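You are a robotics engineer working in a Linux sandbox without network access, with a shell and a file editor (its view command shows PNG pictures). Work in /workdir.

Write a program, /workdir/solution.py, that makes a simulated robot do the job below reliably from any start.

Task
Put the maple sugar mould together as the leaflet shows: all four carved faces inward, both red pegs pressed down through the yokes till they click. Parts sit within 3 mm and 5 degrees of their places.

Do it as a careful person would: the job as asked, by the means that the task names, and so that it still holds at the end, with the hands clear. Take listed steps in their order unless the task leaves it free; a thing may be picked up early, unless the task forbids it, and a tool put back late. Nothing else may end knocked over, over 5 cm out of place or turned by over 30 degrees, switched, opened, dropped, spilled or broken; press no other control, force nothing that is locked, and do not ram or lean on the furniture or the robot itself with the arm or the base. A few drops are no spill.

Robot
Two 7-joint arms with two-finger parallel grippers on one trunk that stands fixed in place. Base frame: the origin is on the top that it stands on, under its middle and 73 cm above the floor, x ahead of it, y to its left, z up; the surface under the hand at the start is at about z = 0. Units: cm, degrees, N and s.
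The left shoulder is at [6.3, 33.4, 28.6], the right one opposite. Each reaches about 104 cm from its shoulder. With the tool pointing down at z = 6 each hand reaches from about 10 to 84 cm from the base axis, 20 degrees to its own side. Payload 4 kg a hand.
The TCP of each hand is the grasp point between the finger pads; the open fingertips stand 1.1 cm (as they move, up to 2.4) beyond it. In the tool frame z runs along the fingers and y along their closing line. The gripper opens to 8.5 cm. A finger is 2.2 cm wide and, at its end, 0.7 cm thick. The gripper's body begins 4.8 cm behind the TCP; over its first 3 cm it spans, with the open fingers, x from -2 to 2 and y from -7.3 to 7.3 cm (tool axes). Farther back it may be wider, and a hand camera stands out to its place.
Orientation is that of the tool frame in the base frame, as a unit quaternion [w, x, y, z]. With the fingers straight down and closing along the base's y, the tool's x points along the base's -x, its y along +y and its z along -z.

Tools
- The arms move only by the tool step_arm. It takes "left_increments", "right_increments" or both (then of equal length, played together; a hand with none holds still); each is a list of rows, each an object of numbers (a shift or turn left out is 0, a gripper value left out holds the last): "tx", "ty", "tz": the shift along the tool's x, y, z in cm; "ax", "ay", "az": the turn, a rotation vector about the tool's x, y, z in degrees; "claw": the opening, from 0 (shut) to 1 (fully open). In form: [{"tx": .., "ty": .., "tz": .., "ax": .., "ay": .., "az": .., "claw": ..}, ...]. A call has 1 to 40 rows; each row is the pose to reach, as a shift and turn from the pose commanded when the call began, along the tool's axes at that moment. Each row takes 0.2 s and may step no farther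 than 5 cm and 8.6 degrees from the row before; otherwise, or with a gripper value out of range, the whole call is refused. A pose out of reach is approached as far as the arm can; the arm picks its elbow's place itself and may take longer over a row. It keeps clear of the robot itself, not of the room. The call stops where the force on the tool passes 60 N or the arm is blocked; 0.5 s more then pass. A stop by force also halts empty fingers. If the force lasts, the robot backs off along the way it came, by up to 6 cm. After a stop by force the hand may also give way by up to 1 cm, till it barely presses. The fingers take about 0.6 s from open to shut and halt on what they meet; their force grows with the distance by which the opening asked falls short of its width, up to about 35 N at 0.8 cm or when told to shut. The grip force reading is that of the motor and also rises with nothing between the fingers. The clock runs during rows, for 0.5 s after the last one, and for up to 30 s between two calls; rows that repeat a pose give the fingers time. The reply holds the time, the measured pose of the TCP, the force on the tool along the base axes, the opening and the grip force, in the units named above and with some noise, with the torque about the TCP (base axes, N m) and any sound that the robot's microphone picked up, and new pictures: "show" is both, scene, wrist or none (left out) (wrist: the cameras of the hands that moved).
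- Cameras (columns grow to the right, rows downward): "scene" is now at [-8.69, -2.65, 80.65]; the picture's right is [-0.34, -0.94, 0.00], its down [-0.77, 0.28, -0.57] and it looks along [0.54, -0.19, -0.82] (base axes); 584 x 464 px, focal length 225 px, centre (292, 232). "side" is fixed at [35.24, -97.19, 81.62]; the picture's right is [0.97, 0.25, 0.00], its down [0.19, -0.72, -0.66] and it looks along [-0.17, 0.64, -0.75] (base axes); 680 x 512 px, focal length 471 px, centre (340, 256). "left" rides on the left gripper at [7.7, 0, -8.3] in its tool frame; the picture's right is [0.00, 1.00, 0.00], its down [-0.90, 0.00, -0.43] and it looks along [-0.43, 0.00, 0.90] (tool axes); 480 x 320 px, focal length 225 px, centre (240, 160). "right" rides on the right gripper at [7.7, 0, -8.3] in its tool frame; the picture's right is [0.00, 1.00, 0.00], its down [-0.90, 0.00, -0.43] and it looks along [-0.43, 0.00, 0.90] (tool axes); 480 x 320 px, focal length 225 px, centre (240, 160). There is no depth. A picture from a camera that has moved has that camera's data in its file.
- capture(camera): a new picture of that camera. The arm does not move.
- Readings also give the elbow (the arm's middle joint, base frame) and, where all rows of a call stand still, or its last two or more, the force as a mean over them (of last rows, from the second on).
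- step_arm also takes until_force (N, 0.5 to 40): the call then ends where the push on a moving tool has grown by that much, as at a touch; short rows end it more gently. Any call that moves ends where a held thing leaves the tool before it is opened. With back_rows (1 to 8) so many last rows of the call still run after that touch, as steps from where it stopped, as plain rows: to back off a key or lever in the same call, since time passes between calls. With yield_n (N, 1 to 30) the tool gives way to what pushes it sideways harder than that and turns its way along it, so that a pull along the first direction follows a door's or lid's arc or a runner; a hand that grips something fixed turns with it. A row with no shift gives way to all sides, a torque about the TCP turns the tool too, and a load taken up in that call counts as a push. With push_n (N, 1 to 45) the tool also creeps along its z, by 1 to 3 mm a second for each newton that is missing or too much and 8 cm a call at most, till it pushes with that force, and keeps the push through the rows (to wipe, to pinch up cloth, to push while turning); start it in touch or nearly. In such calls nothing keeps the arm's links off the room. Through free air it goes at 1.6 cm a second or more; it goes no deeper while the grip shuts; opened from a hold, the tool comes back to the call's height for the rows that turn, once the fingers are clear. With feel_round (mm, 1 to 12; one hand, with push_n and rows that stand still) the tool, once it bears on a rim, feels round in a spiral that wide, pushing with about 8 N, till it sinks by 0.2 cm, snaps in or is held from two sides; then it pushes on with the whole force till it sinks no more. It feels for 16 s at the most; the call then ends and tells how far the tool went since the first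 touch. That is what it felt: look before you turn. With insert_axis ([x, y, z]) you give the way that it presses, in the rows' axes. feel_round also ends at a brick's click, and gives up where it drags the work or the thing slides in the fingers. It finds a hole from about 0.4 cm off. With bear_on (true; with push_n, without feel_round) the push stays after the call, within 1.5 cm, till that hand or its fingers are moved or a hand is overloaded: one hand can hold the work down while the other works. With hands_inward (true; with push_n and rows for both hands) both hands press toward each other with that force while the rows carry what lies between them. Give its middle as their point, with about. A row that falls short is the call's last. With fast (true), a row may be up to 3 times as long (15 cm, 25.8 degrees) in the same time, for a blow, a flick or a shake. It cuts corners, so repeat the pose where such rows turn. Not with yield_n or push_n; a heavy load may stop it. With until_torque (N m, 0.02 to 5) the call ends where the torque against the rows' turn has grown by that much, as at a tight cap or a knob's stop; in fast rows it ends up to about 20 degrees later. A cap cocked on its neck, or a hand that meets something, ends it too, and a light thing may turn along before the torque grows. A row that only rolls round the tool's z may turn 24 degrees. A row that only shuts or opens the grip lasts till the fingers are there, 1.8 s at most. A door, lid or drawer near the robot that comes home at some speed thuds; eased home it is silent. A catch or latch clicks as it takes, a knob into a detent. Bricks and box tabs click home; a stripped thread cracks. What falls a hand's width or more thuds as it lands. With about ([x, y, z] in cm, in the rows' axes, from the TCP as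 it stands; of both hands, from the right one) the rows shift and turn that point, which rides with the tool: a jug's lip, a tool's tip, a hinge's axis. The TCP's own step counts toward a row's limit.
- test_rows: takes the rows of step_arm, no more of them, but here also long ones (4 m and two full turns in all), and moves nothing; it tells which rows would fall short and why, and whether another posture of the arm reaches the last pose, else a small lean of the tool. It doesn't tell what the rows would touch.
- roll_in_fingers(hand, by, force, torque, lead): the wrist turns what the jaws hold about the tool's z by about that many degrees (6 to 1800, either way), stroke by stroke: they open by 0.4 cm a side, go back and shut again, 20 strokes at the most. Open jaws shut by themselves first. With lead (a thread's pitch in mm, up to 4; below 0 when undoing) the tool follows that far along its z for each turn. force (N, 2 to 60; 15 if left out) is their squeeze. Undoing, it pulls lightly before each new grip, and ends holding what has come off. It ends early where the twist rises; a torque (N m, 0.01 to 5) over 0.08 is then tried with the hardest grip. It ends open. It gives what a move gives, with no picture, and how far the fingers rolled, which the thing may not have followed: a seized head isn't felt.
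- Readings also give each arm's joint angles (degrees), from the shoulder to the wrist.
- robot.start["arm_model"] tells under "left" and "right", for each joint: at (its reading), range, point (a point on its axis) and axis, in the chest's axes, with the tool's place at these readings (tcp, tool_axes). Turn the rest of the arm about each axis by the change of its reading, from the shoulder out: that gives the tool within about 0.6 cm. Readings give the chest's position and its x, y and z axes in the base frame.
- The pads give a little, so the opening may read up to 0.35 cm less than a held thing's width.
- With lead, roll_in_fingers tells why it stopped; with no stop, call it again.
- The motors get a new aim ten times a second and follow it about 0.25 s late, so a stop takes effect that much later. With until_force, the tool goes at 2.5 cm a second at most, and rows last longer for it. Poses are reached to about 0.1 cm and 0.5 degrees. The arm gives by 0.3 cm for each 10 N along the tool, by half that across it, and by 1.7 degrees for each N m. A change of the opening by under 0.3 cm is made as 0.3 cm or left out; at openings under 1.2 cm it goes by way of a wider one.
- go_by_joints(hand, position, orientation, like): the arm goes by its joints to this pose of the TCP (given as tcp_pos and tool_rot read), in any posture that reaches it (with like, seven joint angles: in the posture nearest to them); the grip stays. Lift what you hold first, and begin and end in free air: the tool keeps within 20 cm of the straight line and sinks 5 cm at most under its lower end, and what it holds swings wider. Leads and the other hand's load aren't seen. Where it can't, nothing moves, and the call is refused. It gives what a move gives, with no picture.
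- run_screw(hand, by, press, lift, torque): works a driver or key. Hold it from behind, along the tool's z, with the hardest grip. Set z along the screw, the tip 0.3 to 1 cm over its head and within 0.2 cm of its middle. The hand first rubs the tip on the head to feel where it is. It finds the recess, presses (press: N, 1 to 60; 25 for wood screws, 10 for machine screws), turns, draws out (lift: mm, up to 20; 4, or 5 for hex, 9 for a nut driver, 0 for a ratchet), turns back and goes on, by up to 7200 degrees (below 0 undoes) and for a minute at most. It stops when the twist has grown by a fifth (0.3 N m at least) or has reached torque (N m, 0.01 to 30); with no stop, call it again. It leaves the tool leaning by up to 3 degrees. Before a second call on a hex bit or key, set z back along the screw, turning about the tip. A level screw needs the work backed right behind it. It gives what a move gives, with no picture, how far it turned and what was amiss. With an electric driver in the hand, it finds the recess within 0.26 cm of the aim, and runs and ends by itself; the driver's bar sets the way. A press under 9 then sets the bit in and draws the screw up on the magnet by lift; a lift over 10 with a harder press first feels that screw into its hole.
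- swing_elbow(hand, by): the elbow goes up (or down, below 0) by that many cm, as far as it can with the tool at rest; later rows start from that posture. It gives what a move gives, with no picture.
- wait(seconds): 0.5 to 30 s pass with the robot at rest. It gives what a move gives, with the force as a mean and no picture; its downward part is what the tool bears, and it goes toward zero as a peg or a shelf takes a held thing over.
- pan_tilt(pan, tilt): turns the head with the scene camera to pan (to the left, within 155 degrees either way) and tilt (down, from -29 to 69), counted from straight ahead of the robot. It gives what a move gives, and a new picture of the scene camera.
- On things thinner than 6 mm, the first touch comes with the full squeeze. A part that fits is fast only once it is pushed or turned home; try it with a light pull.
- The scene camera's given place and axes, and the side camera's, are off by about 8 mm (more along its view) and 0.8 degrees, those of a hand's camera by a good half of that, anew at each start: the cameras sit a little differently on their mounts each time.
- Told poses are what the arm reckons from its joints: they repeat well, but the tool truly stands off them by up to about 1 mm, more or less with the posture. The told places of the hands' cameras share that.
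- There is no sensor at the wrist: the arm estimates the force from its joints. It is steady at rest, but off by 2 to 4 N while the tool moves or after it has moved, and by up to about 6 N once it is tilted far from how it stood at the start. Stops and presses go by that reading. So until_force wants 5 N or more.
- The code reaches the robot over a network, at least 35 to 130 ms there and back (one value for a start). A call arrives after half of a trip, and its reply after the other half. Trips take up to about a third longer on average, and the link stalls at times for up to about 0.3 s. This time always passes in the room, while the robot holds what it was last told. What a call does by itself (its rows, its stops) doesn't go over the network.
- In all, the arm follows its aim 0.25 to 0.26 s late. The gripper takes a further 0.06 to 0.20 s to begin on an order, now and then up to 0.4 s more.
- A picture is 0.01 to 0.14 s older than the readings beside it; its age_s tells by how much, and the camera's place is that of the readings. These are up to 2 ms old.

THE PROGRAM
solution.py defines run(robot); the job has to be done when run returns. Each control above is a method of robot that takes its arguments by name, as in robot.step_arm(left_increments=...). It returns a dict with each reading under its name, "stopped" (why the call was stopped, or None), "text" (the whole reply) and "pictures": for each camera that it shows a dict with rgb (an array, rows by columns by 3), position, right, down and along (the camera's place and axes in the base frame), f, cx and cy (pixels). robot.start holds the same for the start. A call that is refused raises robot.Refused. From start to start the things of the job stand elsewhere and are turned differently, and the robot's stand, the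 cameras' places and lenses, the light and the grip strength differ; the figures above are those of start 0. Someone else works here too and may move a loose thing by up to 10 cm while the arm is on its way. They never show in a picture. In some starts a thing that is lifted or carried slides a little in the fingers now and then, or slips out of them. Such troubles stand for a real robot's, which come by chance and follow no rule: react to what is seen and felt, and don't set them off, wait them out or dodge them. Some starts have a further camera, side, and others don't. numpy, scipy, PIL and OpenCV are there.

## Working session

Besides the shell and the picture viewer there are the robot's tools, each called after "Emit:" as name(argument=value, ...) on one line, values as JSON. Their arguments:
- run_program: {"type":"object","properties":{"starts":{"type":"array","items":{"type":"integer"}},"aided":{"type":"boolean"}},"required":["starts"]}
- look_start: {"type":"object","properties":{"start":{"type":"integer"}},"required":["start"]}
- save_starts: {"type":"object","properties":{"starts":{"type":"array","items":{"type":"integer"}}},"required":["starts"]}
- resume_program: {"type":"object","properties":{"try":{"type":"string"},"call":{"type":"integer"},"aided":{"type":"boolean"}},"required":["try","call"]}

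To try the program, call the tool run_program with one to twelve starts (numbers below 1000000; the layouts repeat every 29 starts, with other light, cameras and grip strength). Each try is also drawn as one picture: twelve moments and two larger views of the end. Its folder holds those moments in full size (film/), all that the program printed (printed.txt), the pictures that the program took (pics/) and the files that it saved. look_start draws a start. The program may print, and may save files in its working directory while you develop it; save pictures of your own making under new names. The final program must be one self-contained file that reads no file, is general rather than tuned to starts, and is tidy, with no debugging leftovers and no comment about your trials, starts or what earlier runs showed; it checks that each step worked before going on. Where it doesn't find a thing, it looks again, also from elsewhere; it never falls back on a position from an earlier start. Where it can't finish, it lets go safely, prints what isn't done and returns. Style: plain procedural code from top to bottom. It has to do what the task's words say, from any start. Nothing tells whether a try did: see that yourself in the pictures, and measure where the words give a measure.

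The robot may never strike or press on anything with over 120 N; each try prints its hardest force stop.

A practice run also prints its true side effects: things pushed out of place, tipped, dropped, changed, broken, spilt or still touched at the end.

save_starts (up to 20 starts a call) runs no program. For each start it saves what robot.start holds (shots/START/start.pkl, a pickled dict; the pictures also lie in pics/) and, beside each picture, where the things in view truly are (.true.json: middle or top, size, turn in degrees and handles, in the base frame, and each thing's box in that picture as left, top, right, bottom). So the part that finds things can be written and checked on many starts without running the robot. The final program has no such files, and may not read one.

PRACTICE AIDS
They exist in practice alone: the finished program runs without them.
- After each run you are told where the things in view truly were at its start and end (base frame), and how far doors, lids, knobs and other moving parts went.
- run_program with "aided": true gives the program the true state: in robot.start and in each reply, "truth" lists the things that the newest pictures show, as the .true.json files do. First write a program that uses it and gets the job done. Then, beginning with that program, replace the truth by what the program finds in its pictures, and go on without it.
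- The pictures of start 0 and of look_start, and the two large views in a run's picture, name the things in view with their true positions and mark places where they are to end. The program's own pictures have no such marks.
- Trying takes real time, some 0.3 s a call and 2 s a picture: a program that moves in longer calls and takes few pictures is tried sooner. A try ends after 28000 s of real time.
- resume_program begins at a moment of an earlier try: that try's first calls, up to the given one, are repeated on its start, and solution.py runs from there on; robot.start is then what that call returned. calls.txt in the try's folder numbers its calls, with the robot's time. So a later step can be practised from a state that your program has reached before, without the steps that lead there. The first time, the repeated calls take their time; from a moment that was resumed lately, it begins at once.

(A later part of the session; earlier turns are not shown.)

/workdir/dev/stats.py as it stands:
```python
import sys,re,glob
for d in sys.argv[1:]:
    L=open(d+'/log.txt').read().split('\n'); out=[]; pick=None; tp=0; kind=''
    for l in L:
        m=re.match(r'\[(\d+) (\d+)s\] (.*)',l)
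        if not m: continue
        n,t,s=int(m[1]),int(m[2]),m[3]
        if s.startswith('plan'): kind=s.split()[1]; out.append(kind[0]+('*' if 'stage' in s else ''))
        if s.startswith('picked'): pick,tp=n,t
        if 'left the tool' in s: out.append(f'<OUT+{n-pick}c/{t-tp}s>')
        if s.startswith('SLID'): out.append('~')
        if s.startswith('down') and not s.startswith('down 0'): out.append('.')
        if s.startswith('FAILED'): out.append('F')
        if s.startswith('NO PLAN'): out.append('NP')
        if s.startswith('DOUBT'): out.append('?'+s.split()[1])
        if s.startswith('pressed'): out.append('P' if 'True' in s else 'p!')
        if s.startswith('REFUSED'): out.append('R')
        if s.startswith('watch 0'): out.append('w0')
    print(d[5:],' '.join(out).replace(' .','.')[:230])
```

Emit:
run_program(starts=[112,113,114,115,116,117,118,119,120,121,122,123])

```text
start 112: the program ran to its end; ended at 3317 s after 1030 calls; force stops 0; side effects: none; picture: runs/019_start112/film.png
truly, at the start (base frame, cm): mould base middle [33.4, 11.5, 1.1], turned -93.0 degrees; mould side middle [14.3, 26.4, 3.3], turned -99.0 degrees; mould end middle [34.6, -18.7, 3.9], turned -63.0 degrees; notched yoke middle [44.3, -28.2, 1.5], turned -177.0 degrees; mould side middle [28.5, 39.2, 3.3], turned -109.0 degrees; mould end middle [19.8, -21.5, 3.9], turned -53.0 degrees; notched yoke middle [26.6, -19.5, 1.5], turned 6.0 degrees; locking peg middle [36.1, -30.6, 5.3], turned 91.0 degrees; locking peg middle [36.2, -35.6, 5.3], turned 91.0 degrees; plastic tumbler middle [51.0, -24.0, 5.3], turned 90.0 degrees; plastic tumbler middle [54.0, -15.0, 5.3], turned 90.0 degrees; water pitcher middle [51.2, 2.9, 9.5], turned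 120.0 degrees; plastic tumbler middle [54.0, -33.0, 5.3], turned 90.0 degrees; peg block middle [36.1, -33.1, 1.6], turned -89.0 degrees; leaflet middle [55.9, 41.2, 13.3], turned -90.0 degrees
truly, at the end (base frame, cm): mould base middle [33.3, 12.0, 1.1], turned -95.0 degrees; mould side middle [29.9, 12.3, 4.7], turned 85.0 degrees; mould end middle [33.7, 17.0, 6.1], turned -4.0 degrees; notched yoke middle [32.6, 4.6, 7.5], turned 86.0 degrees; mould side middle [36.7, 11.8, 4.7], turned -95.0 degrees; mould end middle [32.9, 7.0, 6.1], turned 176.0 degrees; notched yoke middle [33.8, 19.5, 7.5], turned 86.0 degrees; locking peg middle [36.1, -30.6, 5.3], turned 91.0 degrees; locking peg middle [32.6, 4.6, 6.1], turned 48.0 degrees; leaflet middle [55.9, 41.2, 13.3], turned -90.0 degrees; peg block middle [36.1, -33.1, 1.6], turned -89.0 degrees; plastic tumbler middle [54.0, -33.0, 5.3], turned 90.0 degrees
TIME CAP
Not done: 1 of the 2 pegs not in place.

start 113: the program ran to its end; ended at 1855 s after 622 calls; force stops 0; side effects: none; picture: runs/019_start113/film.png
truly, at the start (base frame, cm): mould base middle [24.7, 28.2, 1.1], turned -15.0 degrees; mould side middle [23.8, 50.8, 3.3], turned -105.0 degrees; mould end middle [12.7, 3.5, 3.9], turned -125.0 degrees; notched yoke middle [33.3, 6.8, 1.5], turned 98.0 degrees; mould side middle [35.5, 49.0, 3.3], turned -68.0 degrees; mould end middle [15.7, -4.6, 3.9], turned -83.0 degrees; notched yoke middle [41.0, -33.2, 1.5], turned 87.0 degrees; locking peg middle [38.5, -16.2, 5.3], turned 89.0 degrees; locking peg middle [38.5, -21.2, 5.3], turned 89.0 degrees; leaflet middle [54.3, 47.6, 13.3], turned -93.0 degrees; water pitcher middle [51.2, 12.9, 9.5], turned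 120.0 degrees; plastic tumbler middle [54.0, -5.0, 5.3], turned 90.0 degrees; plastic tumbler middle [51.0, -14.0, 5.3], turned 90.0 degrees; peg block middle [38.5, -18.7, 1.6], turned -91.0 degrees; plastic tumbler middle [54.0, -23.0, 5.3], turned 90.0 degrees
truly, at the end (base frame, cm): mould base middle [27.2, 27.5, 1.1], turned -12.0 degrees; mould side middle [26.5, 24.1, 4.7], turned 168.0 degrees; mould end middle [32.1, 26.4, 6.1], turned -102.0 degrees; notched yoke middle [34.6, 25.9, 7.5], turned 168.0 degrees; mould side middle [27.9, 30.8, 4.7], turned -12.0 degrees; mould end middle [22.3, 28.5, 6.1], turned 78.0 degrees; notched yoke middle [19.9, 29.0, 7.5], turned 168.0 degrees; locking peg middle [34.5, 25.9, 6.1], turned -13.0 degrees; locking peg middle [19.9, 29.0, 6.1], turned -14.0 degrees; leaflet middle [54.3, 47.6, 13.3], turned -93.0 degrees
The mould is together.

start 114: the program ran to its end; ended at 3429 s after 1045 calls; force stops 0; side effects: none; picture: runs/019_start114/film.png
truly, at the start (base frame, cm): mould base middle [14.0, -17.9, 1.1], turned -4.0 degrees; mould side middle [14.6, 1.2, 3.3], turned -97.0 degrees; mould end middle [29.4, -44.4, 3.9], turned -83.0 degrees; notched yoke middle [29.2, -30.3, 1.5], turned 6.0 degrees; mould side middle [27.3, 1.3, 3.3], turned -119.0 degrees; mould end middle [19.0, -54.6, 3.9], turned -110.0 degrees; notched yoke middle [17.1, -38.8, 1.5], turned -18.0 degrees; locking peg middle [36.2, -54.9, 5.3], turned 85.0 degrees; locking peg middle [35.8, -59.9, 5.3], turned 85.0 degrees; water pitcher middle [46.2, -22.1, 9.5], turned 120.0 degrees; leaflet middle [51.3, 15.3, 13.3], turned -90.0 degrees; peg block middle [36.0, -57.4, 1.6], turned -95.0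 degrees; plastic tumbler middle [49.0, -58.0, 5.3], turned 90.0 degrees; plastic tumbler middle [49.0, -40.0, 5.3], turned 90.0 degrees; plastic tumbler middle [46.0, -49.0, 5.3], turned 90.0 degrees
truly, at the end (base frame, cm): mould base middle [14.2, -18.0, 1.1], turned -5.0 degrees; mould side middle [13.9, -21.4, 4.7], turned 175.0 degrees; mould end middle [9.2, -17.6, 6.1], turned 85.0 degrees; notched yoke middle [21.7, -18.5, 7.5], turned -5.0 degrees; mould side middle [14.5, -14.6, 4.7], turned -5.0 degrees; mould end middle [19.2, -18.4, 6.1], turned -95.0 degrees; notched yoke middle [6.7, -17.3, 7.5], turned 176.0 degrees; locking peg middle [21.7, -18.5, 6.1], turned 175.0 degrees; locking peg middle [35.8, -59.6, 5.3], turned 76.0 degrees; cubby 12 door middle [42.9, 72.1, 37.8], turned to 0.0 degrees (shut 0.0, open 95.0); cubby 11 door middle [12.9, 72.1, 37.8], turned to 0.0 degrees (shut 0.0, open 95.0); plastic tumbler middle [46.0, -49.0, 5.3], turned 90.0 degrees; peg block middle [36.0, -57.3, 1.6], turned -95.0 degrees; plastic tumbler middle [49.0, -58.0, 5.3], turned 90.0 degrees; plastic tumbler middle [49.0, -40.0, 5.3], turned 90.0 degrees; cubby 8 door middle [42.9, 72.1, 67.8], turned to 0.0 degrees (shut 0.0, open 95.0)
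truly, parts that move: cubby 12 door turns from 0 (shut) to 95 (open) degrees: 0 at the start, 0 to 0 on the way, 0 at the end; cubby 11 door turns from 0 (shut) to 95 (open) degrees: 0 at the start, 0 to 0 on the way, 0 at the end; cubby 8 door turns from 0 (shut) to 95 (open) degrees: 0 at the start, 0 to 0 on the way, 0 at the end; cubby 7 door turns from 0 (shut) to 95 (open) degrees: 0 at the start, 0 to 0 on the way, 0 at the end
TIME CAP
Not done: 1 of the 2 pegs not in place.

start 115: the program ran to its end; ended at 2897 s after 916 calls; force stops 0; side effects: none; picture: runs/019_start115/film.png
truly, at the start (base frame, cm): mould base middle [21.7, 18.8, 1.1], turned -86.0 degrees; mould side middle [19.2, 47.3, 3.3], turned -95.0 degrees; mould end middle [15.2, -9.3, 3.9], turned -99.0 degrees; notched yoke middle [26.8, -1.8, 1.5], turned -26.0 degrees; mould side middle [32.3, 32.0, 3.3], turned -91.0 degrees; mould end middle [20.5, -17.5, 3.9], turned -92.0 degrees; notched yoke middle [15.7, -22.2, 1.5], turned 13.0 degrees; locking peg middle [37.4, -24.9, 5.3], turned 78.0 degrees; locking peg middle [36.4, -29.8, 5.3], turned 78.0 degrees; plastic tumbler middle [46.0, -19.0, 5.3], turned 90.0 degrees; plastic tumbler middle [49.0, -28.0, 5.3], turned 90.0 degrees; leaflet middle [46.5, 43.5, 13.3], turned -87.0 degrees; plastic tumbler middle [49.0, -10.0, 5.3], turned 90.0 degrees; water pitcher middle [46.2, 7.9, 9.5], turned 120.0 degrees; peg block middle [36.9, -27.4, 1.6], turned -102.0 degrees
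truly, at the end (base frame, cm): mould base middle [21.7, 18.7, 1.1], turned -86.0 degrees; mould side middle [18.3, 18.5, 4.7], turned 94.0 degrees; mould end middle [21.4, 23.7, 6.1], turned 4.0 degrees; notched yoke middle [21.2, 26.2, 7.5], turned -86.0 degrees; mould side middle [25.1, 19.0, 4.7], turned -86.0 degrees; mould end middle [22.0, 13.7, 6.1], turned -176.0 degrees; notched yoke middle [22.1, 11.3, 7.5], turned -87.0 degrees; locking peg middle [22.1, 11.2, 6.1], turned -87.0 degrees; locking peg middle [21.3, 26.2, 6.1], turned -114.0 degrees; leaflet middle [46.5, 43.5, 13.3], turned -87.0 degrees; peg block middle [36.9, -27.4, 1.6], turned -101.0 degrees; plastic tumbler middle [49.0, -28.0, 5.3], turned 90.0 degrees
The mould is together.

start 116: the program ran to its end; ended at 1359 s after 455 calls; force stops 0; side effects: none; picture: runs/019_start116/film.png
truly, at the start (base frame, cm): mould base middle [14.7, -8.2, 1.1], turned 91.0 degrees; mould side middle [28.0, 20.1, 3.3], turned -97.0 degrees; mould end middle [17.8, -39.2, 3.9], turned -125.0 degrees; notched yoke middle [40.9, -65.6, 1.5], turned -73.0 degrees; mould side middle [34.7, 16.8, 3.3], turned -79.0 degrees; mould end middle [26.5, -40.7, 3.9], turned -89.0 degrees; notched yoke middle [33.3, -27.0, 1.5], turned 26.0 degrees; locking peg middle [36.0, -49.4, 5.3], turned 99.0 degrees; locking peg middle [36.7, -54.3, 5.3], turned 99.0 degrees; plastic tumbler middle [54.0, -53.0, 5.3], turned 90.0 degrees; plastic tumbler middle [51.0, -44.0, 5.3], turned 90.0 degrees; water pitcher middle [51.2, -17.1, 9.5], turned 120.0 degrees; peg block middle [36.3, -51.8, 1.6], turned -81.0 degrees; plastic tumbler middle [54.0, -35.0, 5.3], turned 90.0 degrees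; leaflet middle [51.2, 18.9, 13.3], turned -98.0 degrees
truly, at the end (base frame, cm): mould base middle [14.7, -8.2, 1.1], turned 91.0 degrees; mould side middle [18.1, -8.1, 4.7], turned -89.0 degrees; mould end middle [14.8, -13.2, 6.1], turned -179.0 degrees; notched yoke middle [14.7, -0.7, 7.5], turned -89.0 degrees; mould side middle [11.3, -8.2, 4.7], turned 91.0 degrees; mould end middle [14.7, -3.2, 6.1], turned 1.0 degrees; notched yoke middle [14.8, -15.6, 7.5], turned -89.0 degrees; locking peg middle [14.8, -15.6, 6.1], turned -149.0 degrees; locking peg middle [14.7, -0.7, 6.1], turned 91.0 degrees; cubby 11 door middle [17.9, 77.1, 37.8], turned to 0.0 degrees (shut 0.0, open 95.0); cubby 12 door middle [47.9, 77.1, 37.8], turned to 0.0 degrees (shut 0.0, open 95.0); peg block middle [36.3, -51.8, 1.6], turned -81.0 degrees; plastic tumbler middle [51.0, -44.0, 5.3], turned 90.0 degrees; plastic tumbler middle [54.0, -53.0, 5.3], turned 90.0 degrees; plastic tumbler middle [54.0, -35.0, 5.3], turned 90.0 degrees; cubby 7 door middle [17.9, 77.1, 67.8], turned to 0.0 degrees (shut 0.0, open 95.0)
truly, parts that move: cubby 12 door turns from 0 (shut) to 95 (open) degrees: 0 at the start, 0 to 0 on the way, 0 at the end; cubby 11 door turns from 0 (shut) to 95 (open) degrees: 0 at the start, 0 to 0 on the way, 0 at the end; cubby 7 door turns from 0 (shut) to 95 (open) degrees: 0 at the start, 0 to 0 on the way, 0 at the end
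The mould is together.

start 117: the program ran to its end; ended at 2266 s after 727 calls; force stops 0; side effects: none; picture: runs/019_start117/film.png
truly, at the start (base frame, cm): mould base middle [22.2, 14.3, 1.1], turned -32.0 degrees; mould side middle [20.3, 36.8, 3.3], turned -80.0 degrees; mould end middle [10.6, -3.0, 3.9], turned -63.0 degrees; notched yoke middle [3.0, -21.8, 1.5], turned 74.0 degrees; mould side middle [32.5, 44.6, 3.3], turned -88.0 degrees; mould end middle [24.2, -24.9, 3.9], turned -97.0 degrees; notched yoke middle [19.5, -39.7, 1.5], turned 93.0 degrees; locking peg middle [33.3, -27.5, 5.3], turned 84.0 degrees; locking peg middle [32.7, -32.5, 5.3], turned 84.0 degrees; water pitcher middle [46.2, 7.9, 9.5], turned 120.0 degrees; plastic tumbler middle [46.0, -19.0, 5.3], turned 90.0 degrees; plastic tumbler middle [49.0, -10.0, 5.3], turned 90.0 degrees; plastic tumbler middle [49.0, -28.0, 5.3], turned 90.0 degrees; peg block middle [33.0, -30.0, 1.6], turned -96.0 degrees; leaflet middle [49.7, 43.9, 13.3], turned -95.0 degrees
truly, at the end (base frame, cm): mould base middle [22.2, 14.3, 1.1], turned -33.0 degrees; mould side middle [24.1, 17.1, 4.7], turned -33.0 degrees; mould end middle [26.4, 11.5, 6.1], turned -123.0 degrees; notched yoke middle [28.5, 10.0, 7.5], turned 147.0 degrees; mould side middle [20.4, 11.4, 4.7], turned 147.0 degrees; mould end middle [18.0, 16.9, 6.1], turned 57.0 degrees; notched yoke middle [16.0, 18.2, 7.5], turned 147.0 degrees; locking peg middle [16.0, 18.2, 6.1], turned 147.0 degrees; locking peg middle [28.5, 10.0, 6.1], turned 159.0 degrees; leaflet middle [49.7, 43.9, 13.3], turned -95.0 degrees; peg block middle [33.0, -30.0, 1.6], turned -96.0 degrees; plastic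 tumbler middle [49.0, -28.0, 5.3], turned 90.0 degrees
The mould is together.

start 118: the program ran to its end; ended at 1952 s after 650 calls; force stops 0; side effects: none; picture: runs/019_start118/film.png
truly, at the start (base frame, cm): mould base middle [17.9, 5.0, 1.1], turned -109.0 degrees; mould side middle [18.6, 34.6, 3.3], turned -84.0 degrees; mould end middle [20.2, -23.6, 3.9], turned -116.0 degrees; notched yoke middle [29.9, -14.4, 1.5], turned 52.0 degrees; mould side middle [24.5, 37.9, 3.3], turned -92.0 degrees; mould end middle [17.8, -35.5, 3.9], turned -94.0 degrees; notched yoke middle [10.3, -21.5, 1.5], turned 131.0 degrees; locking peg middle [30.0, -26.7, 5.3], turned 97.0 degrees; locking peg middle [30.6, -31.7, 5.3], turned 97.0 degrees; water pitcher middle [46.2, -2.1, 9.5], turned 120.0 degrees; plastic tumbler middle [46.0, -29.0, 5.3], turned 90.0 degrees; plastic tumbler middle [49.0, -20.0, 5.3], turned 90.0 degrees; peg block middle [30.3, -29.2, 1.6], turned -83.0 degrees; plastic tumbler middle [49.0, -38.0, 5.3], turned 90.0 degrees; leaflet middle [46.9, 35.7, 13.3], turned -96.0 degrees
truly, at the end (base frame, cm): mould base middle [17.7, 4.8, 1.1], turned -109.0 degrees; mould side middle [21.0, 3.7, 4.7], turned -109.0 degrees; mould end middle [16.1, 0.1, 6.1], turned 161.0 degrees; notched yoke middle [20.3, 11.9, 7.5], turned 71.0 degrees; mould side middle [14.5, 6.0, 4.7], turned 70.0 degrees; mould end middle [19.4, 9.5, 6.1], turned -19.0 degrees; notched yoke middle [15.3, -2.2, 7.5], turned 71.0 degrees; locking peg middle [20.2, 11.8, 6.1], turned 70.0 degrees; locking peg middle [15.2, -2.2, 6.1], turned 70.0 degrees; leaflet middle [46.9, 35.7, 13.3], turned -96.0 degrees; plastic tumbler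 middle [49.0, -38.0, 5.3], turned 90.0 degrees; peg block middle [30.3, -29.2, 1.6], turned -83.0 degrees; plastic tumbler middle [46.0, -29.0, 5.3], turned 90.0 degrees; cubby 12 door middle [42.9, 92.1, 37.8], turned to 0.0 degrees (shut 0.0, open 95.0)
truly, parts that move: cubby 11 door turns from 0 (shut) to 95 (open) degrees: 0 at the start, 0 to 0 on the way, 0 at the end; cubby 12 door turns from 0 (shut) to 95 (open) degrees: 0 at the start, 0 to 0 on the way, 0 at the end
The mould is together.

start 119: the program ran to its end; ended at 1867 s after 665 calls; force stops 0; side effects: none; picture: runs/019_start119/film.png
truly, at the start (base frame, cm): mould base middle [19.5, -17.8, 1.1], turned 157.0 degrees; mould side middle [26.2, 10.1, 3.3], turned -71.0 degrees; mould end middle [30.4, -33.4, 3.9], turned -65.0 degrees; notched yoke middle [15.3, -53.6, 1.5], turned -84.0 degrees; mould side middle [35.8, 18.6, 3.3], turned -102.0 degrees; mould end middle [17.9, -38.6, 3.9], turned -115.0 degrees; notched yoke middle [30.1, -50.9, 1.5], turned -20.0 degrees; locking peg middle [37.5, -48.2, 5.3], turned 92.0 degrees; locking peg middle [37.7, -53.2, 5.3], turned 92.0 degrees; plastic tumbler middle [54.0, -53.0, 5.3], turned 90.0 degrees; water pitcher middle [51.2, -17.1, 9.5], turned 120.0 degrees; plastic tumbler middle [51.0, -44.0, 5.3], turned 90.0 degrees; peg block middle [37.6, -50.7, 1.6], turned -88.0 degrees; plastic tumbler middle [54.0, -35.0, 5.3], turned 90.0 degrees; leaflet middle [51.2, 20.1, 13.3], turned -86.0 degrees
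truly, at the end (base frame, cm): mould base middle [19.7, -18.0, 1.1], turned 156.0 degrees; mould side middle [18.4, -21.1, 4.7], turned 156.0 degrees; mould end middle [15.1, -16.0, 6.1], turned 66.0 degrees; notched yoke middle [12.9, -14.9, 7.5], turned -24.0 degrees; mould side middle [21.1, -14.8, 4.7], turned -24.0 degrees; mould end middle [24.3, -20.0, 6.1], turned -114.0 degrees; notched yoke middle [26.6, -21.0, 7.5], turned 156.0 degrees; locking peg middle [26.5, -21.0, 6.1], turned 156.0 degrees; locking peg middle [12.8, -14.9, 6.1], turned 54.0 degrees; cubby 11 door middle [17.9, 77.1, 37.8], turned to 0.0 degrees (shut 0.0, open 95.0); cubby 12 door middle [47.9, 77.1, 37.8], turned to 0.0 degrees (shut 0.0, open 95.0); peg block middle [37.6, -50.7, 1.6], turned -87.0 degrees; plastic tumbler middle [51.0, -44.0, 5.3], turned 90.0 degrees; plastic tumbler middle [54.0, -53.0, 5.3], turned 90.0 degrees; plastic tumbler middle [54.0, -35.0, 5.3], turned 90.0 degrees; cubby 7 door middle [17.9, 77.1, 67.8], turned to 0.0 degrees (shut 0.0, open 95.0)
truly, parts that move: cubby 12 door turns from 0 (shut) to 95 (open) degrees: 0 at the start, 0 to 0 on the way, 0 at the end; cubby 11 door turns from 0 (shut) to 95 (open) degrees: 0 at the start, 0 to 0 on the way, 0 at the end; cubby 7 door turns from 0 (shut) to 95 (open) degrees: 0 at the start, 0 to 0 on the way, 0 at the end
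The mould is together.

start 120: the program ran to its end; ended at 2256 s after 670 calls; force stops 0; side effects: none; picture: runs/019_start120/film.png
truly, at the start (base frame, cm): mould base middle [33.4, 11.8, 1.1], turned -86.0 degrees; mould side middle [26.4, 34.6, 3.3], turned -72.0 degrees; mould end middle [12.7, -16.4, 3.9], turned -111.0 degrees; notched yoke middle [21.5, 6.7, 1.5], turned 149.0 degrees; mould side middle [36.6, 41.6, 3.3], turned -99.0 degrees; mould end middle [26.7, -20.6, 3.9], turned -89.0 degrees; notched yoke middle [19.5, -27.9, 1.5], turned 43.0 degrees; locking peg middle [42.0, -22.7, 5.3], turned 60.0 degrees; locking peg middle [39.5, -27.0, 5.3], turned 60.0 degrees; water pitcher middle [51.2, 2.9, 9.5], turned 120.0 degrees; plastic tumbler middle [51.0, -24.0, 5.3], turned 90.0 degrees; plastic tumbler middle [54.0, -33.0, 5.3], turned 90.0 degrees; plastic tumbler middle [54.0, -15.0, 5.3], turned 90.0 degrees; peg block middle [40.8, -24.8, 1.6], turned -120.0 degrees; leaflet middle [53.6, 40.5, 13.3], turned -86.0 degrees
truly, at the end (base frame, cm): mould base middle [33.3, 11.8, 1.1], turned -86.0 degrees; mould side middle [29.9, 11.6, 4.7], turned 94.0 degrees; mould end middle [33.0, 16.8, 6.1], turned 4.0 degrees; notched yoke middle [32.8, 19.2, 7.5], turned -86.0 degrees; mould side middle [36.7, 12.0, 4.7], turned -86.0 degrees; mould end middle [33.7, 6.8, 6.1], turned -176.0 degrees; notched yoke middle [33.8, 4.3, 7.5], turned -86.0 degrees; locking peg middle [32.8, 19.3, 6.1], turned 94.0 degrees; locking peg middle [33.8, 4.3, 6.1], turned 94.0 degrees; leaflet middle [53.9, 40.5, 13.3], turned -85.0 degrees; plastic tumbler middle [54.0, -33.0, 5.3], turned 90.0 degrees; peg block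 middle [40.8, -24.8, 1.6], turned -120.0 degrees
The mould is together.

start 121: the program ran to its end; ended at 1661 s after 597 calls; force stops 0; side effects: none; picture: runs/019_start121/film.png
truly, at the start (base frame, cm): mould base middle [20.2, 8.0, 1.1], turned -89.0 degrees; mould side middle [23.1, 36.4, 3.3], turned -102.0 degrees; mould end middle [25.9, -17.9, 3.9], turned -119.0 degrees; notched yoke middle [18.6, -35.1, 1.5], turned 128.0 degrees; mould side middle [28.7, 34.0, 3.3], turned -89.0 degrees; mould end middle [30.1, -26.1, 3.9], turned -93.0 degrees; notched yoke middle [10.3, -22.4, 1.5], turned -45.0 degrees; locking peg middle [33.3, -38.6, 5.3], turned 92.0 degrees; locking peg middle [33.4, -43.6, 5.3], turned 92.0 degrees; water pitcher middle [46.2, -2.1, 9.5], turned 120.0 degrees; plastic tumbler middle [49.0, -38.0, 5.3], turned 90.0 degrees; plastic tumbler middle [46.0, -29.0, 5.3], turned 90.0 degrees; plastic tumbler middle [49.0, -20.0, 5.3], turned 90.0 degrees; peg block middle [33.4, -41.1, 1.6], turned -88.0 degrees; leaflet middle [44.4, 33.9, 13.3], turned -99.0 degrees
truly, at the end (base frame, cm): mould base middle [20.1, 7.9, 1.1], turned -89.0 degrees; mould side middle [16.7, 7.8, 4.7], turned 91.0 degrees; mould end middle [20.3, 2.9, 6.1], turned -179.0 degrees; notched yoke middle [19.9, 15.4, 7.5], turned 91.0 degrees; mould side middle [23.5, 8.0, 4.7], turned -89.0 degrees; mould end middle [20.1, 12.9, 6.1], turned 1.0 degrees; notched yoke middle [20.3, 0.4, 7.5], turned 91.0 degrees; locking peg middle [20.3, 0.4, 6.1], turned 91.0 degrees; locking peg middle [19.9, 15.3, 6.1], turned -89.0 degrees; leaflet middle [44.4, 33.9, 13.3], turned -99.0 degrees; peg block middle [33.3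, -41.1, 1.6], turned -88.0 degrees; plastic tumbler middle [49.0, -38.0, 5.3], turned 90.0 degrees; plastic tumbler middle [46.0, -29.0, 5.3], turned 90.0 degrees; cubby 12 door middle [42.9, 92.1, 37.8], turned to 0.0 degrees (shut 0.0, open 95.0)
truly, parts that move: cubby 11 door turns from 0 (shut) to 95 (open) degrees: 0 at the start, 0 to 0 on the way, 0 at the end; cubby 12 door turns from 0 (shut) to 95 (open) degrees: 0 at the start, 0 to 0 on the way, 0 at the end
The mould is together.

start 122: the program ran to its end; ended at 3364 s after 1048 calls; force stops 0; side effects: table pitcher tipped; table pitcher was pushed out of place; picture: runs/019_start122/film.png
truly, at the start (base frame, cm): mould base middle [21.6, 23.4, 1.1], turned -90.0 degrees; mould side middle [10.0, 52.7, 3.3], turned -110.0 degrees; mould end middle [17.0, -2.2, 3.9], turned -73.0 degrees; notched yoke middle [30.7, 3.3, 1.5], turned -96.0 degrees; mould side middle [34.0, 48.8, 3.3], turned -90.0 degrees; mould end middle [9.2, -12.8, 3.9], turned -117.0 degrees; notched yoke middle [27.5, -28.6, 1.5], turned 110.0 degrees; locking peg middle [32.8, -16.3, 5.3], turned 89.0 degrees; locking peg middle [32.7, -21.3, 5.3], turned 89.0 degrees; water pitcher middle [46.2, 17.9, 9.5], turned 120.0 degrees; leaflet middle [49.6, 52.1, 13.3], turned -88.0 degrees; plastic tumbler middle [46.0, -9.0, 5.3], turned 90.0 degrees; plastic tumbler middle [49.0, 0.0, 5.3], turned 90.0 degrees; plastic tumbler middle [49.0, -18.0, 5.3], turned 90.0 degrees; peg block middle [32.8, -18.8, 1.6], turned -91.0 degrees
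truly, at the end (base frame, cm): mould base middle [21.6, 23.5, 1.1], turned -89.0 degrees; mould side middle [18.2, 23.5, 4.7], turned 91.0 degrees; mould end middle [21.5, 28.5, 6.1], turned 1.0 degrees; notched yoke middle [21.5, 31.0, 7.5], turned -89.0 degrees; mould side middle [25.0, 23.5, 4.7], turned -89.0 degrees; mould end middle [21.7, 18.5, 6.1], turned -179.0 degrees; notched yoke middle [21.7, 16.0, 7.5], turned -89.0 degrees; locking peg middle [21.5, 30.9, 6.1], turned 169.0 degrees; locking peg middle [32.7, -21.3, 5.3], turned 89.0 degrees; leaflet middle [49.6, 52.1, 13.3], turned -88.0 degrees
TIME CAP
Not done: 1 of the 2 pegs not in place.

start 123: the program ran to its end; ended at 3271 s after 1050 calls; force stops 0; side effects: none; picture: runs/019_start123/film.png
truly, at the start (base frame, cm): mould base middle [18.1, 10.1, 1.1], turned -165.0 degrees; mould side middle [21.3, 46.7, 3.3], turned -114.0 degrees; mould end middle [21.7, -13.8, 3.9], turned -83.0 degrees; notched yoke middle [9.3, -9.8, 1.5], turned -97.0 degrees; mould side middle [30.2, 36.5, 3.3], turned -91.0 degrees; mould end middle [20.6, -21.7, 3.9], turned -63.0 degrees; notched yoke middle [35.8, -35.2, 1.5], turned 47.0 degrees; locking peg middle [33.9, -22.0, 5.3], turned 56.0 degrees; locking peg middle [31.1, -26.1, 5.3], turned 56.0 degrees; plastic tumbler middle [49.0, -28.0, 5.3], turned 90.0 degrees; water pitcher middle [46.2, 7.9, 9.5], turned 120.0 degrees; plastic tumbler middle [46.0, -19.0, 5.3], turned 90.0 degrees; plastic tumbler middle [49.0, -10.0, 5.3], turned 90.0 degrees; peg block middle [32.5, -24.1, 1.6], turned -124.0 degrees; leaflet middle [45.3, 43.7, 13.3], turned -86.0 degrees
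truly, at the end (base frame, cm): mould base middle [19.8, 12.5, 1.1], turned -172.0 degrees; mould side middle [20.3, 9.1, 4.7], turned -172.0 degrees; mould end middle [14.8, 11.7, 6.1], turned 98.0 degrees; notched yoke middle [12.4, 11.4, 7.5], turned -172.0 degrees; mould side middle [19.4, 15.8, 4.7], turned 8.0 degrees; mould end middle [24.7, 13.0, 6.1], turned -82.0 degrees; notched yoke middle [27.2, 13.4, 7.5], turned 8.0 degrees; locking peg middle [27.2, 13.4, 6.1], turned 8.0 degrees; locking peg middle [12.4, 11.4, 6.1], turned -52.0 degrees; leaflet middle [45.3, 43.7, 13.3], turned -86.0 degrees; plastic tumbler middle [49.0, -28.0, 5.3], turned 90.0 degrees; peg block middle [32.5, -24.1, 1.6], turned -124.0 degrees
truly, parts that move: cubby 11 door turns from 0 (shut) to 95 (open) degrees: 0 at the start, 0 to 0 on the way, 0 at the end
The mould is together.
```

```bash
cd /workdir; python3 dev/stats.py runs/019* ; for s in 122 112 114; do echo "== $s"; grep -h "FAILED\|plan \|DROP\|PUSH\|NO PLAN\|left the tool\|BASE MOVED\|thud\|DOUBT" runs/019_start$s/log.txt | cut -c1-150; done
```

```text
019_start112 s <OUT+10c/30s> ~ ~ s <OUT+1c/1s> F s e <OUT+5c/8s> F e* e* <OUT+2c/3s> F e* e e <OUT+1c/1s> F e y ~ y ~ <OUT+17c/40s> F <OUT+20c/44s> y p <OUT+3c/5s> F F F p* <OUT+4c/10s> F p ~ P F
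019_start113 s s e <OUT+6c/17s> F s* F s e e y y <OUT+14c/28s> F <OUT+17c/32s> p P p P
019_start114 s s e <OUT+4c/10s> F F e* F e* F F F F F F e* e* e e y R F y y ~ p P p <OUT+1c/2s> F F
019_start115 s s e <OUT+1c/2s> F e <OUT+3c/4s> F e* F e* R ~ e <OUT+1c/2s> F e <OUT+2c/3s> F e F e e y y ~ p <OUT+4c/8s> F F NP p P p P
019_start116 s s <OUT+7c/17s> F e ~ e ~ y y p ?peg F p P p ~ P
019_start117 s <OUT+5c/12s> F F s* s s e e y y p ~ ~ ~ ~ ~ ~. P p <OUT+5c/9s> F p* ~ F p ~ P
019_start118 s s ~ e ~ e <OUT+5c/11s> F e* e y <OUT+3c/5s> F y* R y F y y ~ ~ ~.. p P p P
019_start119 s <OUT+5c/8s> F s* s s e e e ~ y ~ ~. y ~ p P p <OUT+4c/7s> F p* ~ F p ~ P
019_start120 s <OUT+5c/9s> F F F s* s s ~ e e y y p P p <OUT+13c/28s> F P
019_start121 s s ~ ~. ~.. e <OUT+5c/11s> F e* e* e e y F y ~. y p P p P
019_start122 s ~ ~ <OUT+12c/25s> F s s* <OUT+3c/14s> F s e F e F e* <OUT+22c/75s> F e* <OUT+1c/2s> F e* w0 e e <OUT+5c/10s> F e* w0 e ~ y y p <OUT+5c/9s> F F F p ~ ~ P p F F
019_start123 s s e <OUT+10c/23s> F s* ?end ~ F s ?base F s ?base F s* ?side F s* F s ~ ~.. e e y y F y <OUT+3c/4s> F y* y ~ ~ p <OUT+3c/4s> F p* ~ p ~ ~ ~ ~. p! P p P
== 122
[61 238s] plan side left 72.589 [  0.439   0.      6.24  178.46   -0.    -23.495] mould [ 24.946  23.437   1.393   0.016  -0.059 -89.701]
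[82 298s] DROP left the tool above side [24.95 23.07 11.27]
[84 301s] FAILED
[145 548s] plan side right 3.187 [  0.      0.      6.298   0.    180.      0.   ] mould [ 24.957  23.438   1.393   0.06   -0.082 -89.731]
[178 602s] plan side left 42.330 [ -0.439   0.      6.24    0.    165.      0.   ] stage [32. -6.  0.  0.  0. 30.]
[192 652s] STOP go_by_joints stopped (left hand): the held thing left the tool; the commanded pose is now the measured one
[192 652s] FAILED
[257 884s] plan side left 68.724 [ -0.849   0.      6.071   0.    150.      0.   ] mould [18.125 23.411  1.379 -0.1   -0.047 90.663]
[290 953s] plan end right 0.160 [   0.       0.       7.399 -180.       0.       0.   ] mould [21.495 28.368  2.174 -0.001 -0.082  0.725]
[309 1012s] FAILED
[312 1017s] plan end right 0.477 [   0.033   -0.005    7.402 -179.995    0.008    0.636] mould [  21.666   18.354    2.177    0.122   -0.008 -179.191]
[318 1046s] FAILED
[321 1050s] plan end right 15.504 [   0.046    0.01     7.337 -179.984   -0.016    0.78 ] stage [20. -6.  0.  0.  0. 30.]
[323 1069s] STOP go_by_joints stopped (right hand): the held thing left the tool; the commanded pose is now the measured one
[323 1069s] SOUND heard: thud
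[323 1069s] FAILED
[388 1288s] plan end left 119.858 [  0.      1.722   4.161  90.729 -90.729  52.382] stage [  20.    6.    0.   -0.   -0. -120.]
[399 1353s] STOP step_arm stopped in row 6 (left hand): the held thing left the tool; the commanded pose is now the measured one
[399 1353s] FAILED
[459 1530s] plan end left 162.433 [  0.      1.722   4.161  90.729 -90.729  52.382] stage [ 38.  18.   0.   0.   0. 180.]
[484 1602s] plan end right 35.179 [   0.       0.       5.699 -180.       0.       0.   ] mould [21.485 28.39   2.167 -0.045 -0.075  0.776]
[516 1684s] plan end left 48.366 [ -0.44    0.      7.341   0.    165.      0.   ] mould [  21.643   18.349    2.184    0.088   -0.087 -179.207]
[531 1724s] DROP left the tool travel end [22.39  8.15 19.52]
[532 1725s] SOUND heard: thud
[533 1727s] FAILED
[600 1955s] plan end right 105.849 [  0.      1.722   4.161  90.729 -90.729  52.382] stage [32. -6.  0.  0.  0.  0.]
[624 2041s] plan end right 15.169 [  0.      0.      7.399   0.    180.      0.   ] mould [  21.587   18.397    2.182    0.111   -0.053 -179.244]
[654 2095s] plan yoke left 21.403 [  -5.45     0.       3.186 -180.       0.       0.   ] mould [  21.659   15.892    5.983    0.1     -0.046 -179.186
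[688 2171s] plan yoke right 22.998 [   5.45     0.       3.186 -180.       0.       0.   ] mould [21.449 30.88   5.975 -0.012 -0.06   0.649]
[721 2241s] plan peg right 16.187 [   0.       0.      10.286 -180.       0.       0.   ] mould [21.662 15.884  1.878 -0.039 -0.049 90.727]
[735 2293s] DROP left the tool travel peg [33.19 -5.67 23.39]
[736 2294s] SOUND heard: thud, thud
[737 2296s] FAILED
[801 2506s] PUSH right [  36.391  -13.298    4.397 -180.       0.       0.   ] [ 0.  13.9  0. ] True
[809 2560s] FAILED
[872 2753s] PUSH left [ 36.414 -24.652   2.774   0.    180.     -0.   ] [ 0.  13.9  0. ] False
[881 2829s] FAILED
[942 3029s] plan peg right 135.698 [ -1.293   0.     10.06    0.    150.      0.   ] mould [21.457 30.919  1.893 -0.061 -0.061 90.725]
[983 3137s] plan peg left 39.032 [   0.       0.      10.286 -180.       0.       0.   ] mould [ 21.647  15.83    1.886   0.058  -0.055 -89.152]
[989 3172s] FAILED
[1045 3334s] FAILED
== 112
[63 244s] plan side left 48.959 [ -0.439   0.      6.24    0.    165.      0.   ] mould [ 36.846  11.271   1.412   0.059  -0.107 -93.363]
[82 291s] DROP left the tool above side [36.75 11.67  9.95]
[99 317s] plan side right 84.950 [  3.039   0.      6.24  178.46   -0.    -23.495] mould [29.971 11.453  1.393 -0.112 -0.157 86.796]
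[109 341s] STOP step_arm stopped in row 7 (right hand): the held thing left the tool; the commanded pose is now the measured one
[109 341s] FAILED
[171 600s] plan side right 87.445 [  8.2     0.      6.298   0.    180.      0.   ] mould [30.003 11.469  1.382 -0.179 -0.159 86.795]
[204 671s] plan end left 0.348 [   0.       0.       7.399 -180.       0.       0.   ] mould [33.688 16.294  2.194 -0.01  -0.205 -3.042]
[220 718s] DROP left the tool travel end [33.8  -0.05 20.84]
[221 720s] SOUND heard: thud
[222 721s] FAILED
[287 940s] plan end left 0.492 [  0.      1.472   3.6    69.282 -69.282  69.282] stage [20.  -2.1  0.7 90.   0.   0. ]
[310 1024s] plan end left 104.992 [   0.       1.544    4.394  100.84  -100.84    41.769] stage [  20.   -6.    0.   -0.   -0. -120.]
[321 1054s] STOP step_arm stopped in row 4 (left hand): the held thing left the tool; the commanded pose is now the measured one
[321 1054s] FAILED
[380 1249s] plan end left 134.748 [  0.      1.722   4.161  90.729 -90.729  52.382] stage [ 20.   6.   0.   0.   0. 180.]
[405 1349s] plan end right 0.297 [   0.       0.       7.399 -180.       0.       0.   ] mould [ 33.116   6.304   2.186  -0.431   0.01  176.864]
[437 1421s] plan end right 15.845 [  0.      0.      7.399   0.    180.      0.   ] mould [33.669 16.284  2.176  0.013 -0.261 -3.133]
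[447 1444s] STOP step_arm stopped in row 7 (right hand): the held thing left the tool; the commanded pose is now the measured one
[447 1444s] FAILED
[500 1629s] plan end left 35.466 [   0.       0.       5.699 -180.       0.       0.   ] mould [33.679 16.283  2.17   0.008 -0.289 -3.177]
[534 1720s] plan yoke left 21.351 [   5.45     0.       3.186 -180.       0.       0.   ] mould [33.746 18.744  5.965 -0.016 -0.265 -3.06 ]
[569 1798s] plan yoke right 141.827 [ -5.492   0.      3.992   0.    135.      0.   ] mould [32.811  3.678  5.958 -0.035 -0.252 -3.833]
[595 1861s] DROP left the tool above yoke [27.28  4.18 11.78]
[597 1864s] FAILED
[598 1865s] STOP step_arm stopped in row 3 (right hand): the held thing left the tool; the commanded pose is now the measured one
[649 2067s] plan yoke right 255.326 [   6.236    0.       3.129   -0.    -165.      -0.   ] mould [ 32.866   3.734   5.964  -0.433   0.031 176.414]
[665 2111s] BASE MOVED [-0.647  0.007 -0.    -0.001 -0.001 -0.369] 0.819 0.455
[683 2142s] plan peg right 1.283 [   0.       0.      10.286 -180.       0.       0.   ] mould [ 32.808   4.461   1.861   0.207  -0.227 -94.395]
[695 2185s] DROP left the tool lift peg [ 36.11 -35.66  21.74]
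[697 2188s] FAILED
[760 2386s] PUSH right [ 45.361 -28.262   3.36  -68.883 166.298   0.   ] [-9.829  9.829  0.   ] True
[768 2427s] FAILED
[833 2649s] PUSH right [  43.367  -26.002    3.293 -102.013  132.946   13.43 ] [-9.563  2.562  0.   ] True
[842 2702s] FAILED
[909 2929s] plan peg left 140.588 [  -1.989    0.       4.561 -109.577    0.    -142.804] stage [  36.101   -9.632    0.389  105.578   28.29  -114.214
[923 3002s] STOP go_by_joints stopped (left hand): the held thing left the tool; the commanded pose is now the measured one
[923 3002s] SOUND heard: thud, thud
[923 3002s] FAILED
[983 3179s] plan peg right 132.013 [ -1.293   0.     10.06    0.    150.      0.   ] mould [ 32.813   4.505   1.895   0.317  -0.289 -94.571]
[1029 3312s] FAILED
== 114
[50 187s] plan side left 0.617 [   0.       0.       6.298 -180.       0.       0.   ] mould [ 14.253 -14.547   1.389  -0.086  -0.082  -4.479]
[82 255s] plan side left 28.182 [  -2.6      0.       6.298 -180.       0.       0.   ] mould [ 13.844 -21.387   1.399  -0.209   0.08  175.709]
[108 336s] plan end right 62.738 [  0.85    0.      7.171 173.867  -0.    -46.587] mould [  9.108 -17.594   2.194  -0.138  -0.059  85.847]
[122 385s] DROP left the tool travel end [ 23.57 -24.33  19.47]
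[123 387s] SOUND heard: thud
[124 388s] FAILED
[185 589s] PUSH left [ 22.577 -30.096   3.934 134.839 103.465 -17.752] [-5.699  1.527  0.   ] True
[194 642s] FAILED
[244 810s] plan end left 74.125 [  0.      1.472   1.2    69.282  69.282 -69.282] stage [  27.95    -3.377    0.7     29.582 -110.402 -110.402]
[253 860s] FAILED
[305 1028s] plan end left 129.939 [  0.      1.472   1.2    69.282  69.282 -69.282] stage [ 26.     -3.9     0.7     0.    127.279 127.279]
[314 1085s] FAILED
[371 1280s] PUSH left [ 16.995 -28.533   3.928 134.839 103.465 -17.752] [ 5.699 -1.527  0.   ] True
[380 1307s] FAILED
[441 1505s] PUSH right [  23.064  -29.872    3.948 -168.768   22.219   45.221] [-5.699  1.527  0.   ] True
[449 1542s] FAILED
[501 1719s] PUSH right [  18.103  -28.592    3.75   -17.648 -134.052   -7.31 ] [ 5.699 -1.527  0.   ] True
[505 1744s] FAILED
[555 1921s] PUSH left [  16.831  -28.225    3.918 -175.04    23.044   23.044] [ 5.699 -1.527  0.   ] True
[564 1969s] FAILED
[619 2148s] PUSH left [ 22.784 -30.15    3.941 102.013 132.946 -13.43 ] [ 2.562 -9.563  0.   ] True
[628 2205s] FAILED
[682 2386s] plan end left 88.180 [  0.      1.834   3.309  58.11   58.11  -75.73 ] stage [  27.95    -3.377    0.7     29.582 -110.402 -110.402]
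[707 2478s] plan end right 99.472 [  0.      1.544   4.394 100.84  100.84  -41.769] stage [ 26.   0.   0.   0.   0. -60.]
[732 2549s] plan end left 0.523 [   0.       0.       7.399 -180.       0.       0.   ] mould [ 19.053 -18.316   2.227   0.078  -0.201 -94.31 ]
[764 2623s] plan end right 104.243 [  0.85    0.      7.171 173.867  -0.    -46.587] mould [  9.096 -17.617   2.197  -0.184  -0.104  85.437]
[800 2701s] plan yoke left 34.359 [  5.45    0.      3.186   0.    180.      0.   ] mould [  6.589 -17.329   5.985  -0.194  -0.101  85.454]
[810 2738s] FAILED
[862 2910s] plan yoke left 52.035 [  -5.45     0.       3.186 -180.       0.       0.   ] mould [ 21.554 -18.59    6.039   0.082  -0.189 -94.453]
[896 2991s] plan yoke right 157.427 [  5.143   0.      4.26  173.867  -0.    -46.587] mould [  6.568 -17.461   5.993  -0.16   -0.098  85.56 ]
[934 3079s] plan peg right 50.120 [  0.436   0.     10.229 178.46   -0.    -23.495] mould [ 21.647 -18.736   1.922  -0.073  -0.202  -4.88 ]
[977 3195s] plan peg right 105.770 [  0.843   0.     10.06  173.867  -0.    -46.587] mould [  6.781 -17.483   1.868  -0.137  -0.199  25.183]
[987 3228s] STOP step_arm stopped in row 7 (right hand): the held thing left the tool; the commanded pose is now the measured one
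[987 3228s] FAILED
[1043 3409s] FAILED
```

```bash
cd /workdir; sed -n '/^\[290 /,/^\[388 /p' runs/019_start122/log.txt | cut -c1-220; sed -n 318,326p runs/019_start122/calls.txt | cut -c1-250; OMP_NUM_THREADS=1 python3 dev/see.py runs/019_start122 305 308 311 312 320 321 -s 1.2 -c 3
```

```text
[290 953s] seated? side [ 0.019 -0.007 -0.032  0.29   0.007  0.186] 0.869 0.867 688.600
[290 953s] seated? side [ 0.003  0.027  0.029  0.181 -0.041  0.048] 0.917 0.921 696.500
[290 953s] plan end right 0.160 [   0.       0.       7.399 -180.       0.       0.   ] mould [21.495 28.368  2.174 -0.001 -0.082  0.725]
[296 986s] refit end [-0.032  0.014 -0.     0.     0.     0.106] 0.950 139.000
[296 986s] around [('end', (0.82), 223), ('end', (0.95), 139), ('yoke', (0.9), 279)]
[298 990s] refit end [-0.001 -0.015 -0.001  0.002  0.     0.248] 0.822 153.200
[300 992s] refit end [-0.047 -0.008  0.     0.002 -0.     0.129] 0.869 132.200
[301 994s] picked [-0.081  0.023 -0.05   0.267  0.289  0.033] 1.400
[305 1003s] watch 8 105.247
[309 1012s] held [ 0.361  0.003  0.742 -0.005  3.345  0.002] 0.353 0.219 197.800 85
[309 1012s] mould [((0.86), 570), ((0.82), 479), ((0.93), 500), ((0.18), 184)] [ 0.049 -0.005  0.052 -0.004  0.116 -0.005]
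[309 1012s] FAILED
[312 1017s] seated? side [ 0.03  -0.036  0.002  0.128 -0.001  0.004] 0.831 0.847 594.600
[312 1017s] seated? side [ 0.026  0.022 -0.029 -0.216 -0.341 -0.363] 0.936 0.937 508.400
[312 1017s] plan end right 0.477 [   0.033   -0.005    7.402 -179.995    0.008    0.636] mould [  21.666   18.354    2.177    0.122   -0.008 -179.191]
[315 1039s] watch 13 85.621
[318 1046s] held [-0.622 -0.018  0.173  0.018 17.129 -0.044] 0.321 0.179 180.600 85
[318 1046s] mould [((0.87), 486), ((0.89), 658), ((0.82), 793), ((0.16), 233)] [ 0.035  0.01  -0.012 -0.014  0.208  0.01 ]
[318 1046s] FAILED
[321 1050s] seated? side [ 0.063 -0.014  0.026  0.595 -0.074 -0.203] 0.885 0.877 669.500
[321 1050s] seated? side [ 0.007  0.027  0.01  -0.277 -0.03  -0.233] 0.854 0.855 809.100
[321 1050s] plan end right 15.504 [   0.046    0.01     7.337 -179.984   -0.016    0.78 ] stage [20. -6.  0.  0.  0. 30.]
[323 1069s] STOP go_by_joints stopped (right hand): the held thing left the tool; the commanded pose is now the measured one
[323 1069s] SOUND heard: thud
[323 1069s] FAILED
[359 1180s] seated? side [ 0.012  0.023  0.068  0.433  0.024 -0.069] 0.918 0.914 3053.200
[359 1180s] seated? side [ 0.037 -0.016  0.069 -0.043 -0.067 -0.064] 0.853 0.853 2760.200
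[359 1180s] found side []
[359 1180s] found block [((0.93), 1230, [32.7, -18.9, 0.0, -0.0, -0.1, -90.9])]
[359 1180s] found end [((0.91), 1250, [9.1, -12.8, -0.0, -0.0, 0.0, -117.6]), ((0.91), 894, [4.5, -26.4, 0.6, 32.9, 107.1, 107.3]), ((0.35), 713, [21.4, 28.0, 2.1, -2.8, 0.5, 1.0])]
[359 1180s] found yoke [((0.9), 2048, [27.5, -28.7, 0.0, -0.0, -0.0, -159.8]), ((0.86), 1878, [30.6, 3.3, -0.0, 0.0, -0.0, -6.1])]
[359 1180s] found peg [ 32.751 -16.414   9.304] [ 32.787 -16.365   0.619  -0.005  -0.07  -90.887] 0.000
[359 1180s] found peg [ 32.672 -21.413   9.328] [ 32.71  -21.365   0.623  -0.005  -0.07  -90.887] 0.000
[388 1288s] seated? side [ 0.031  0.011  0.05   0.449  0.011 -0.035] 0.918 0.916 5425.100
318 1046.2 s capture
319 1050.3 s step_arm
320 1050.3 s capture
321 1050.5 s capture
322 1062.2 s go_by_joints
323 1068.9 s go_by_joints
324 1069.7 s step_arm
325 1075.9 s go_by_joints
326 1089.8 s go_by_joints
```

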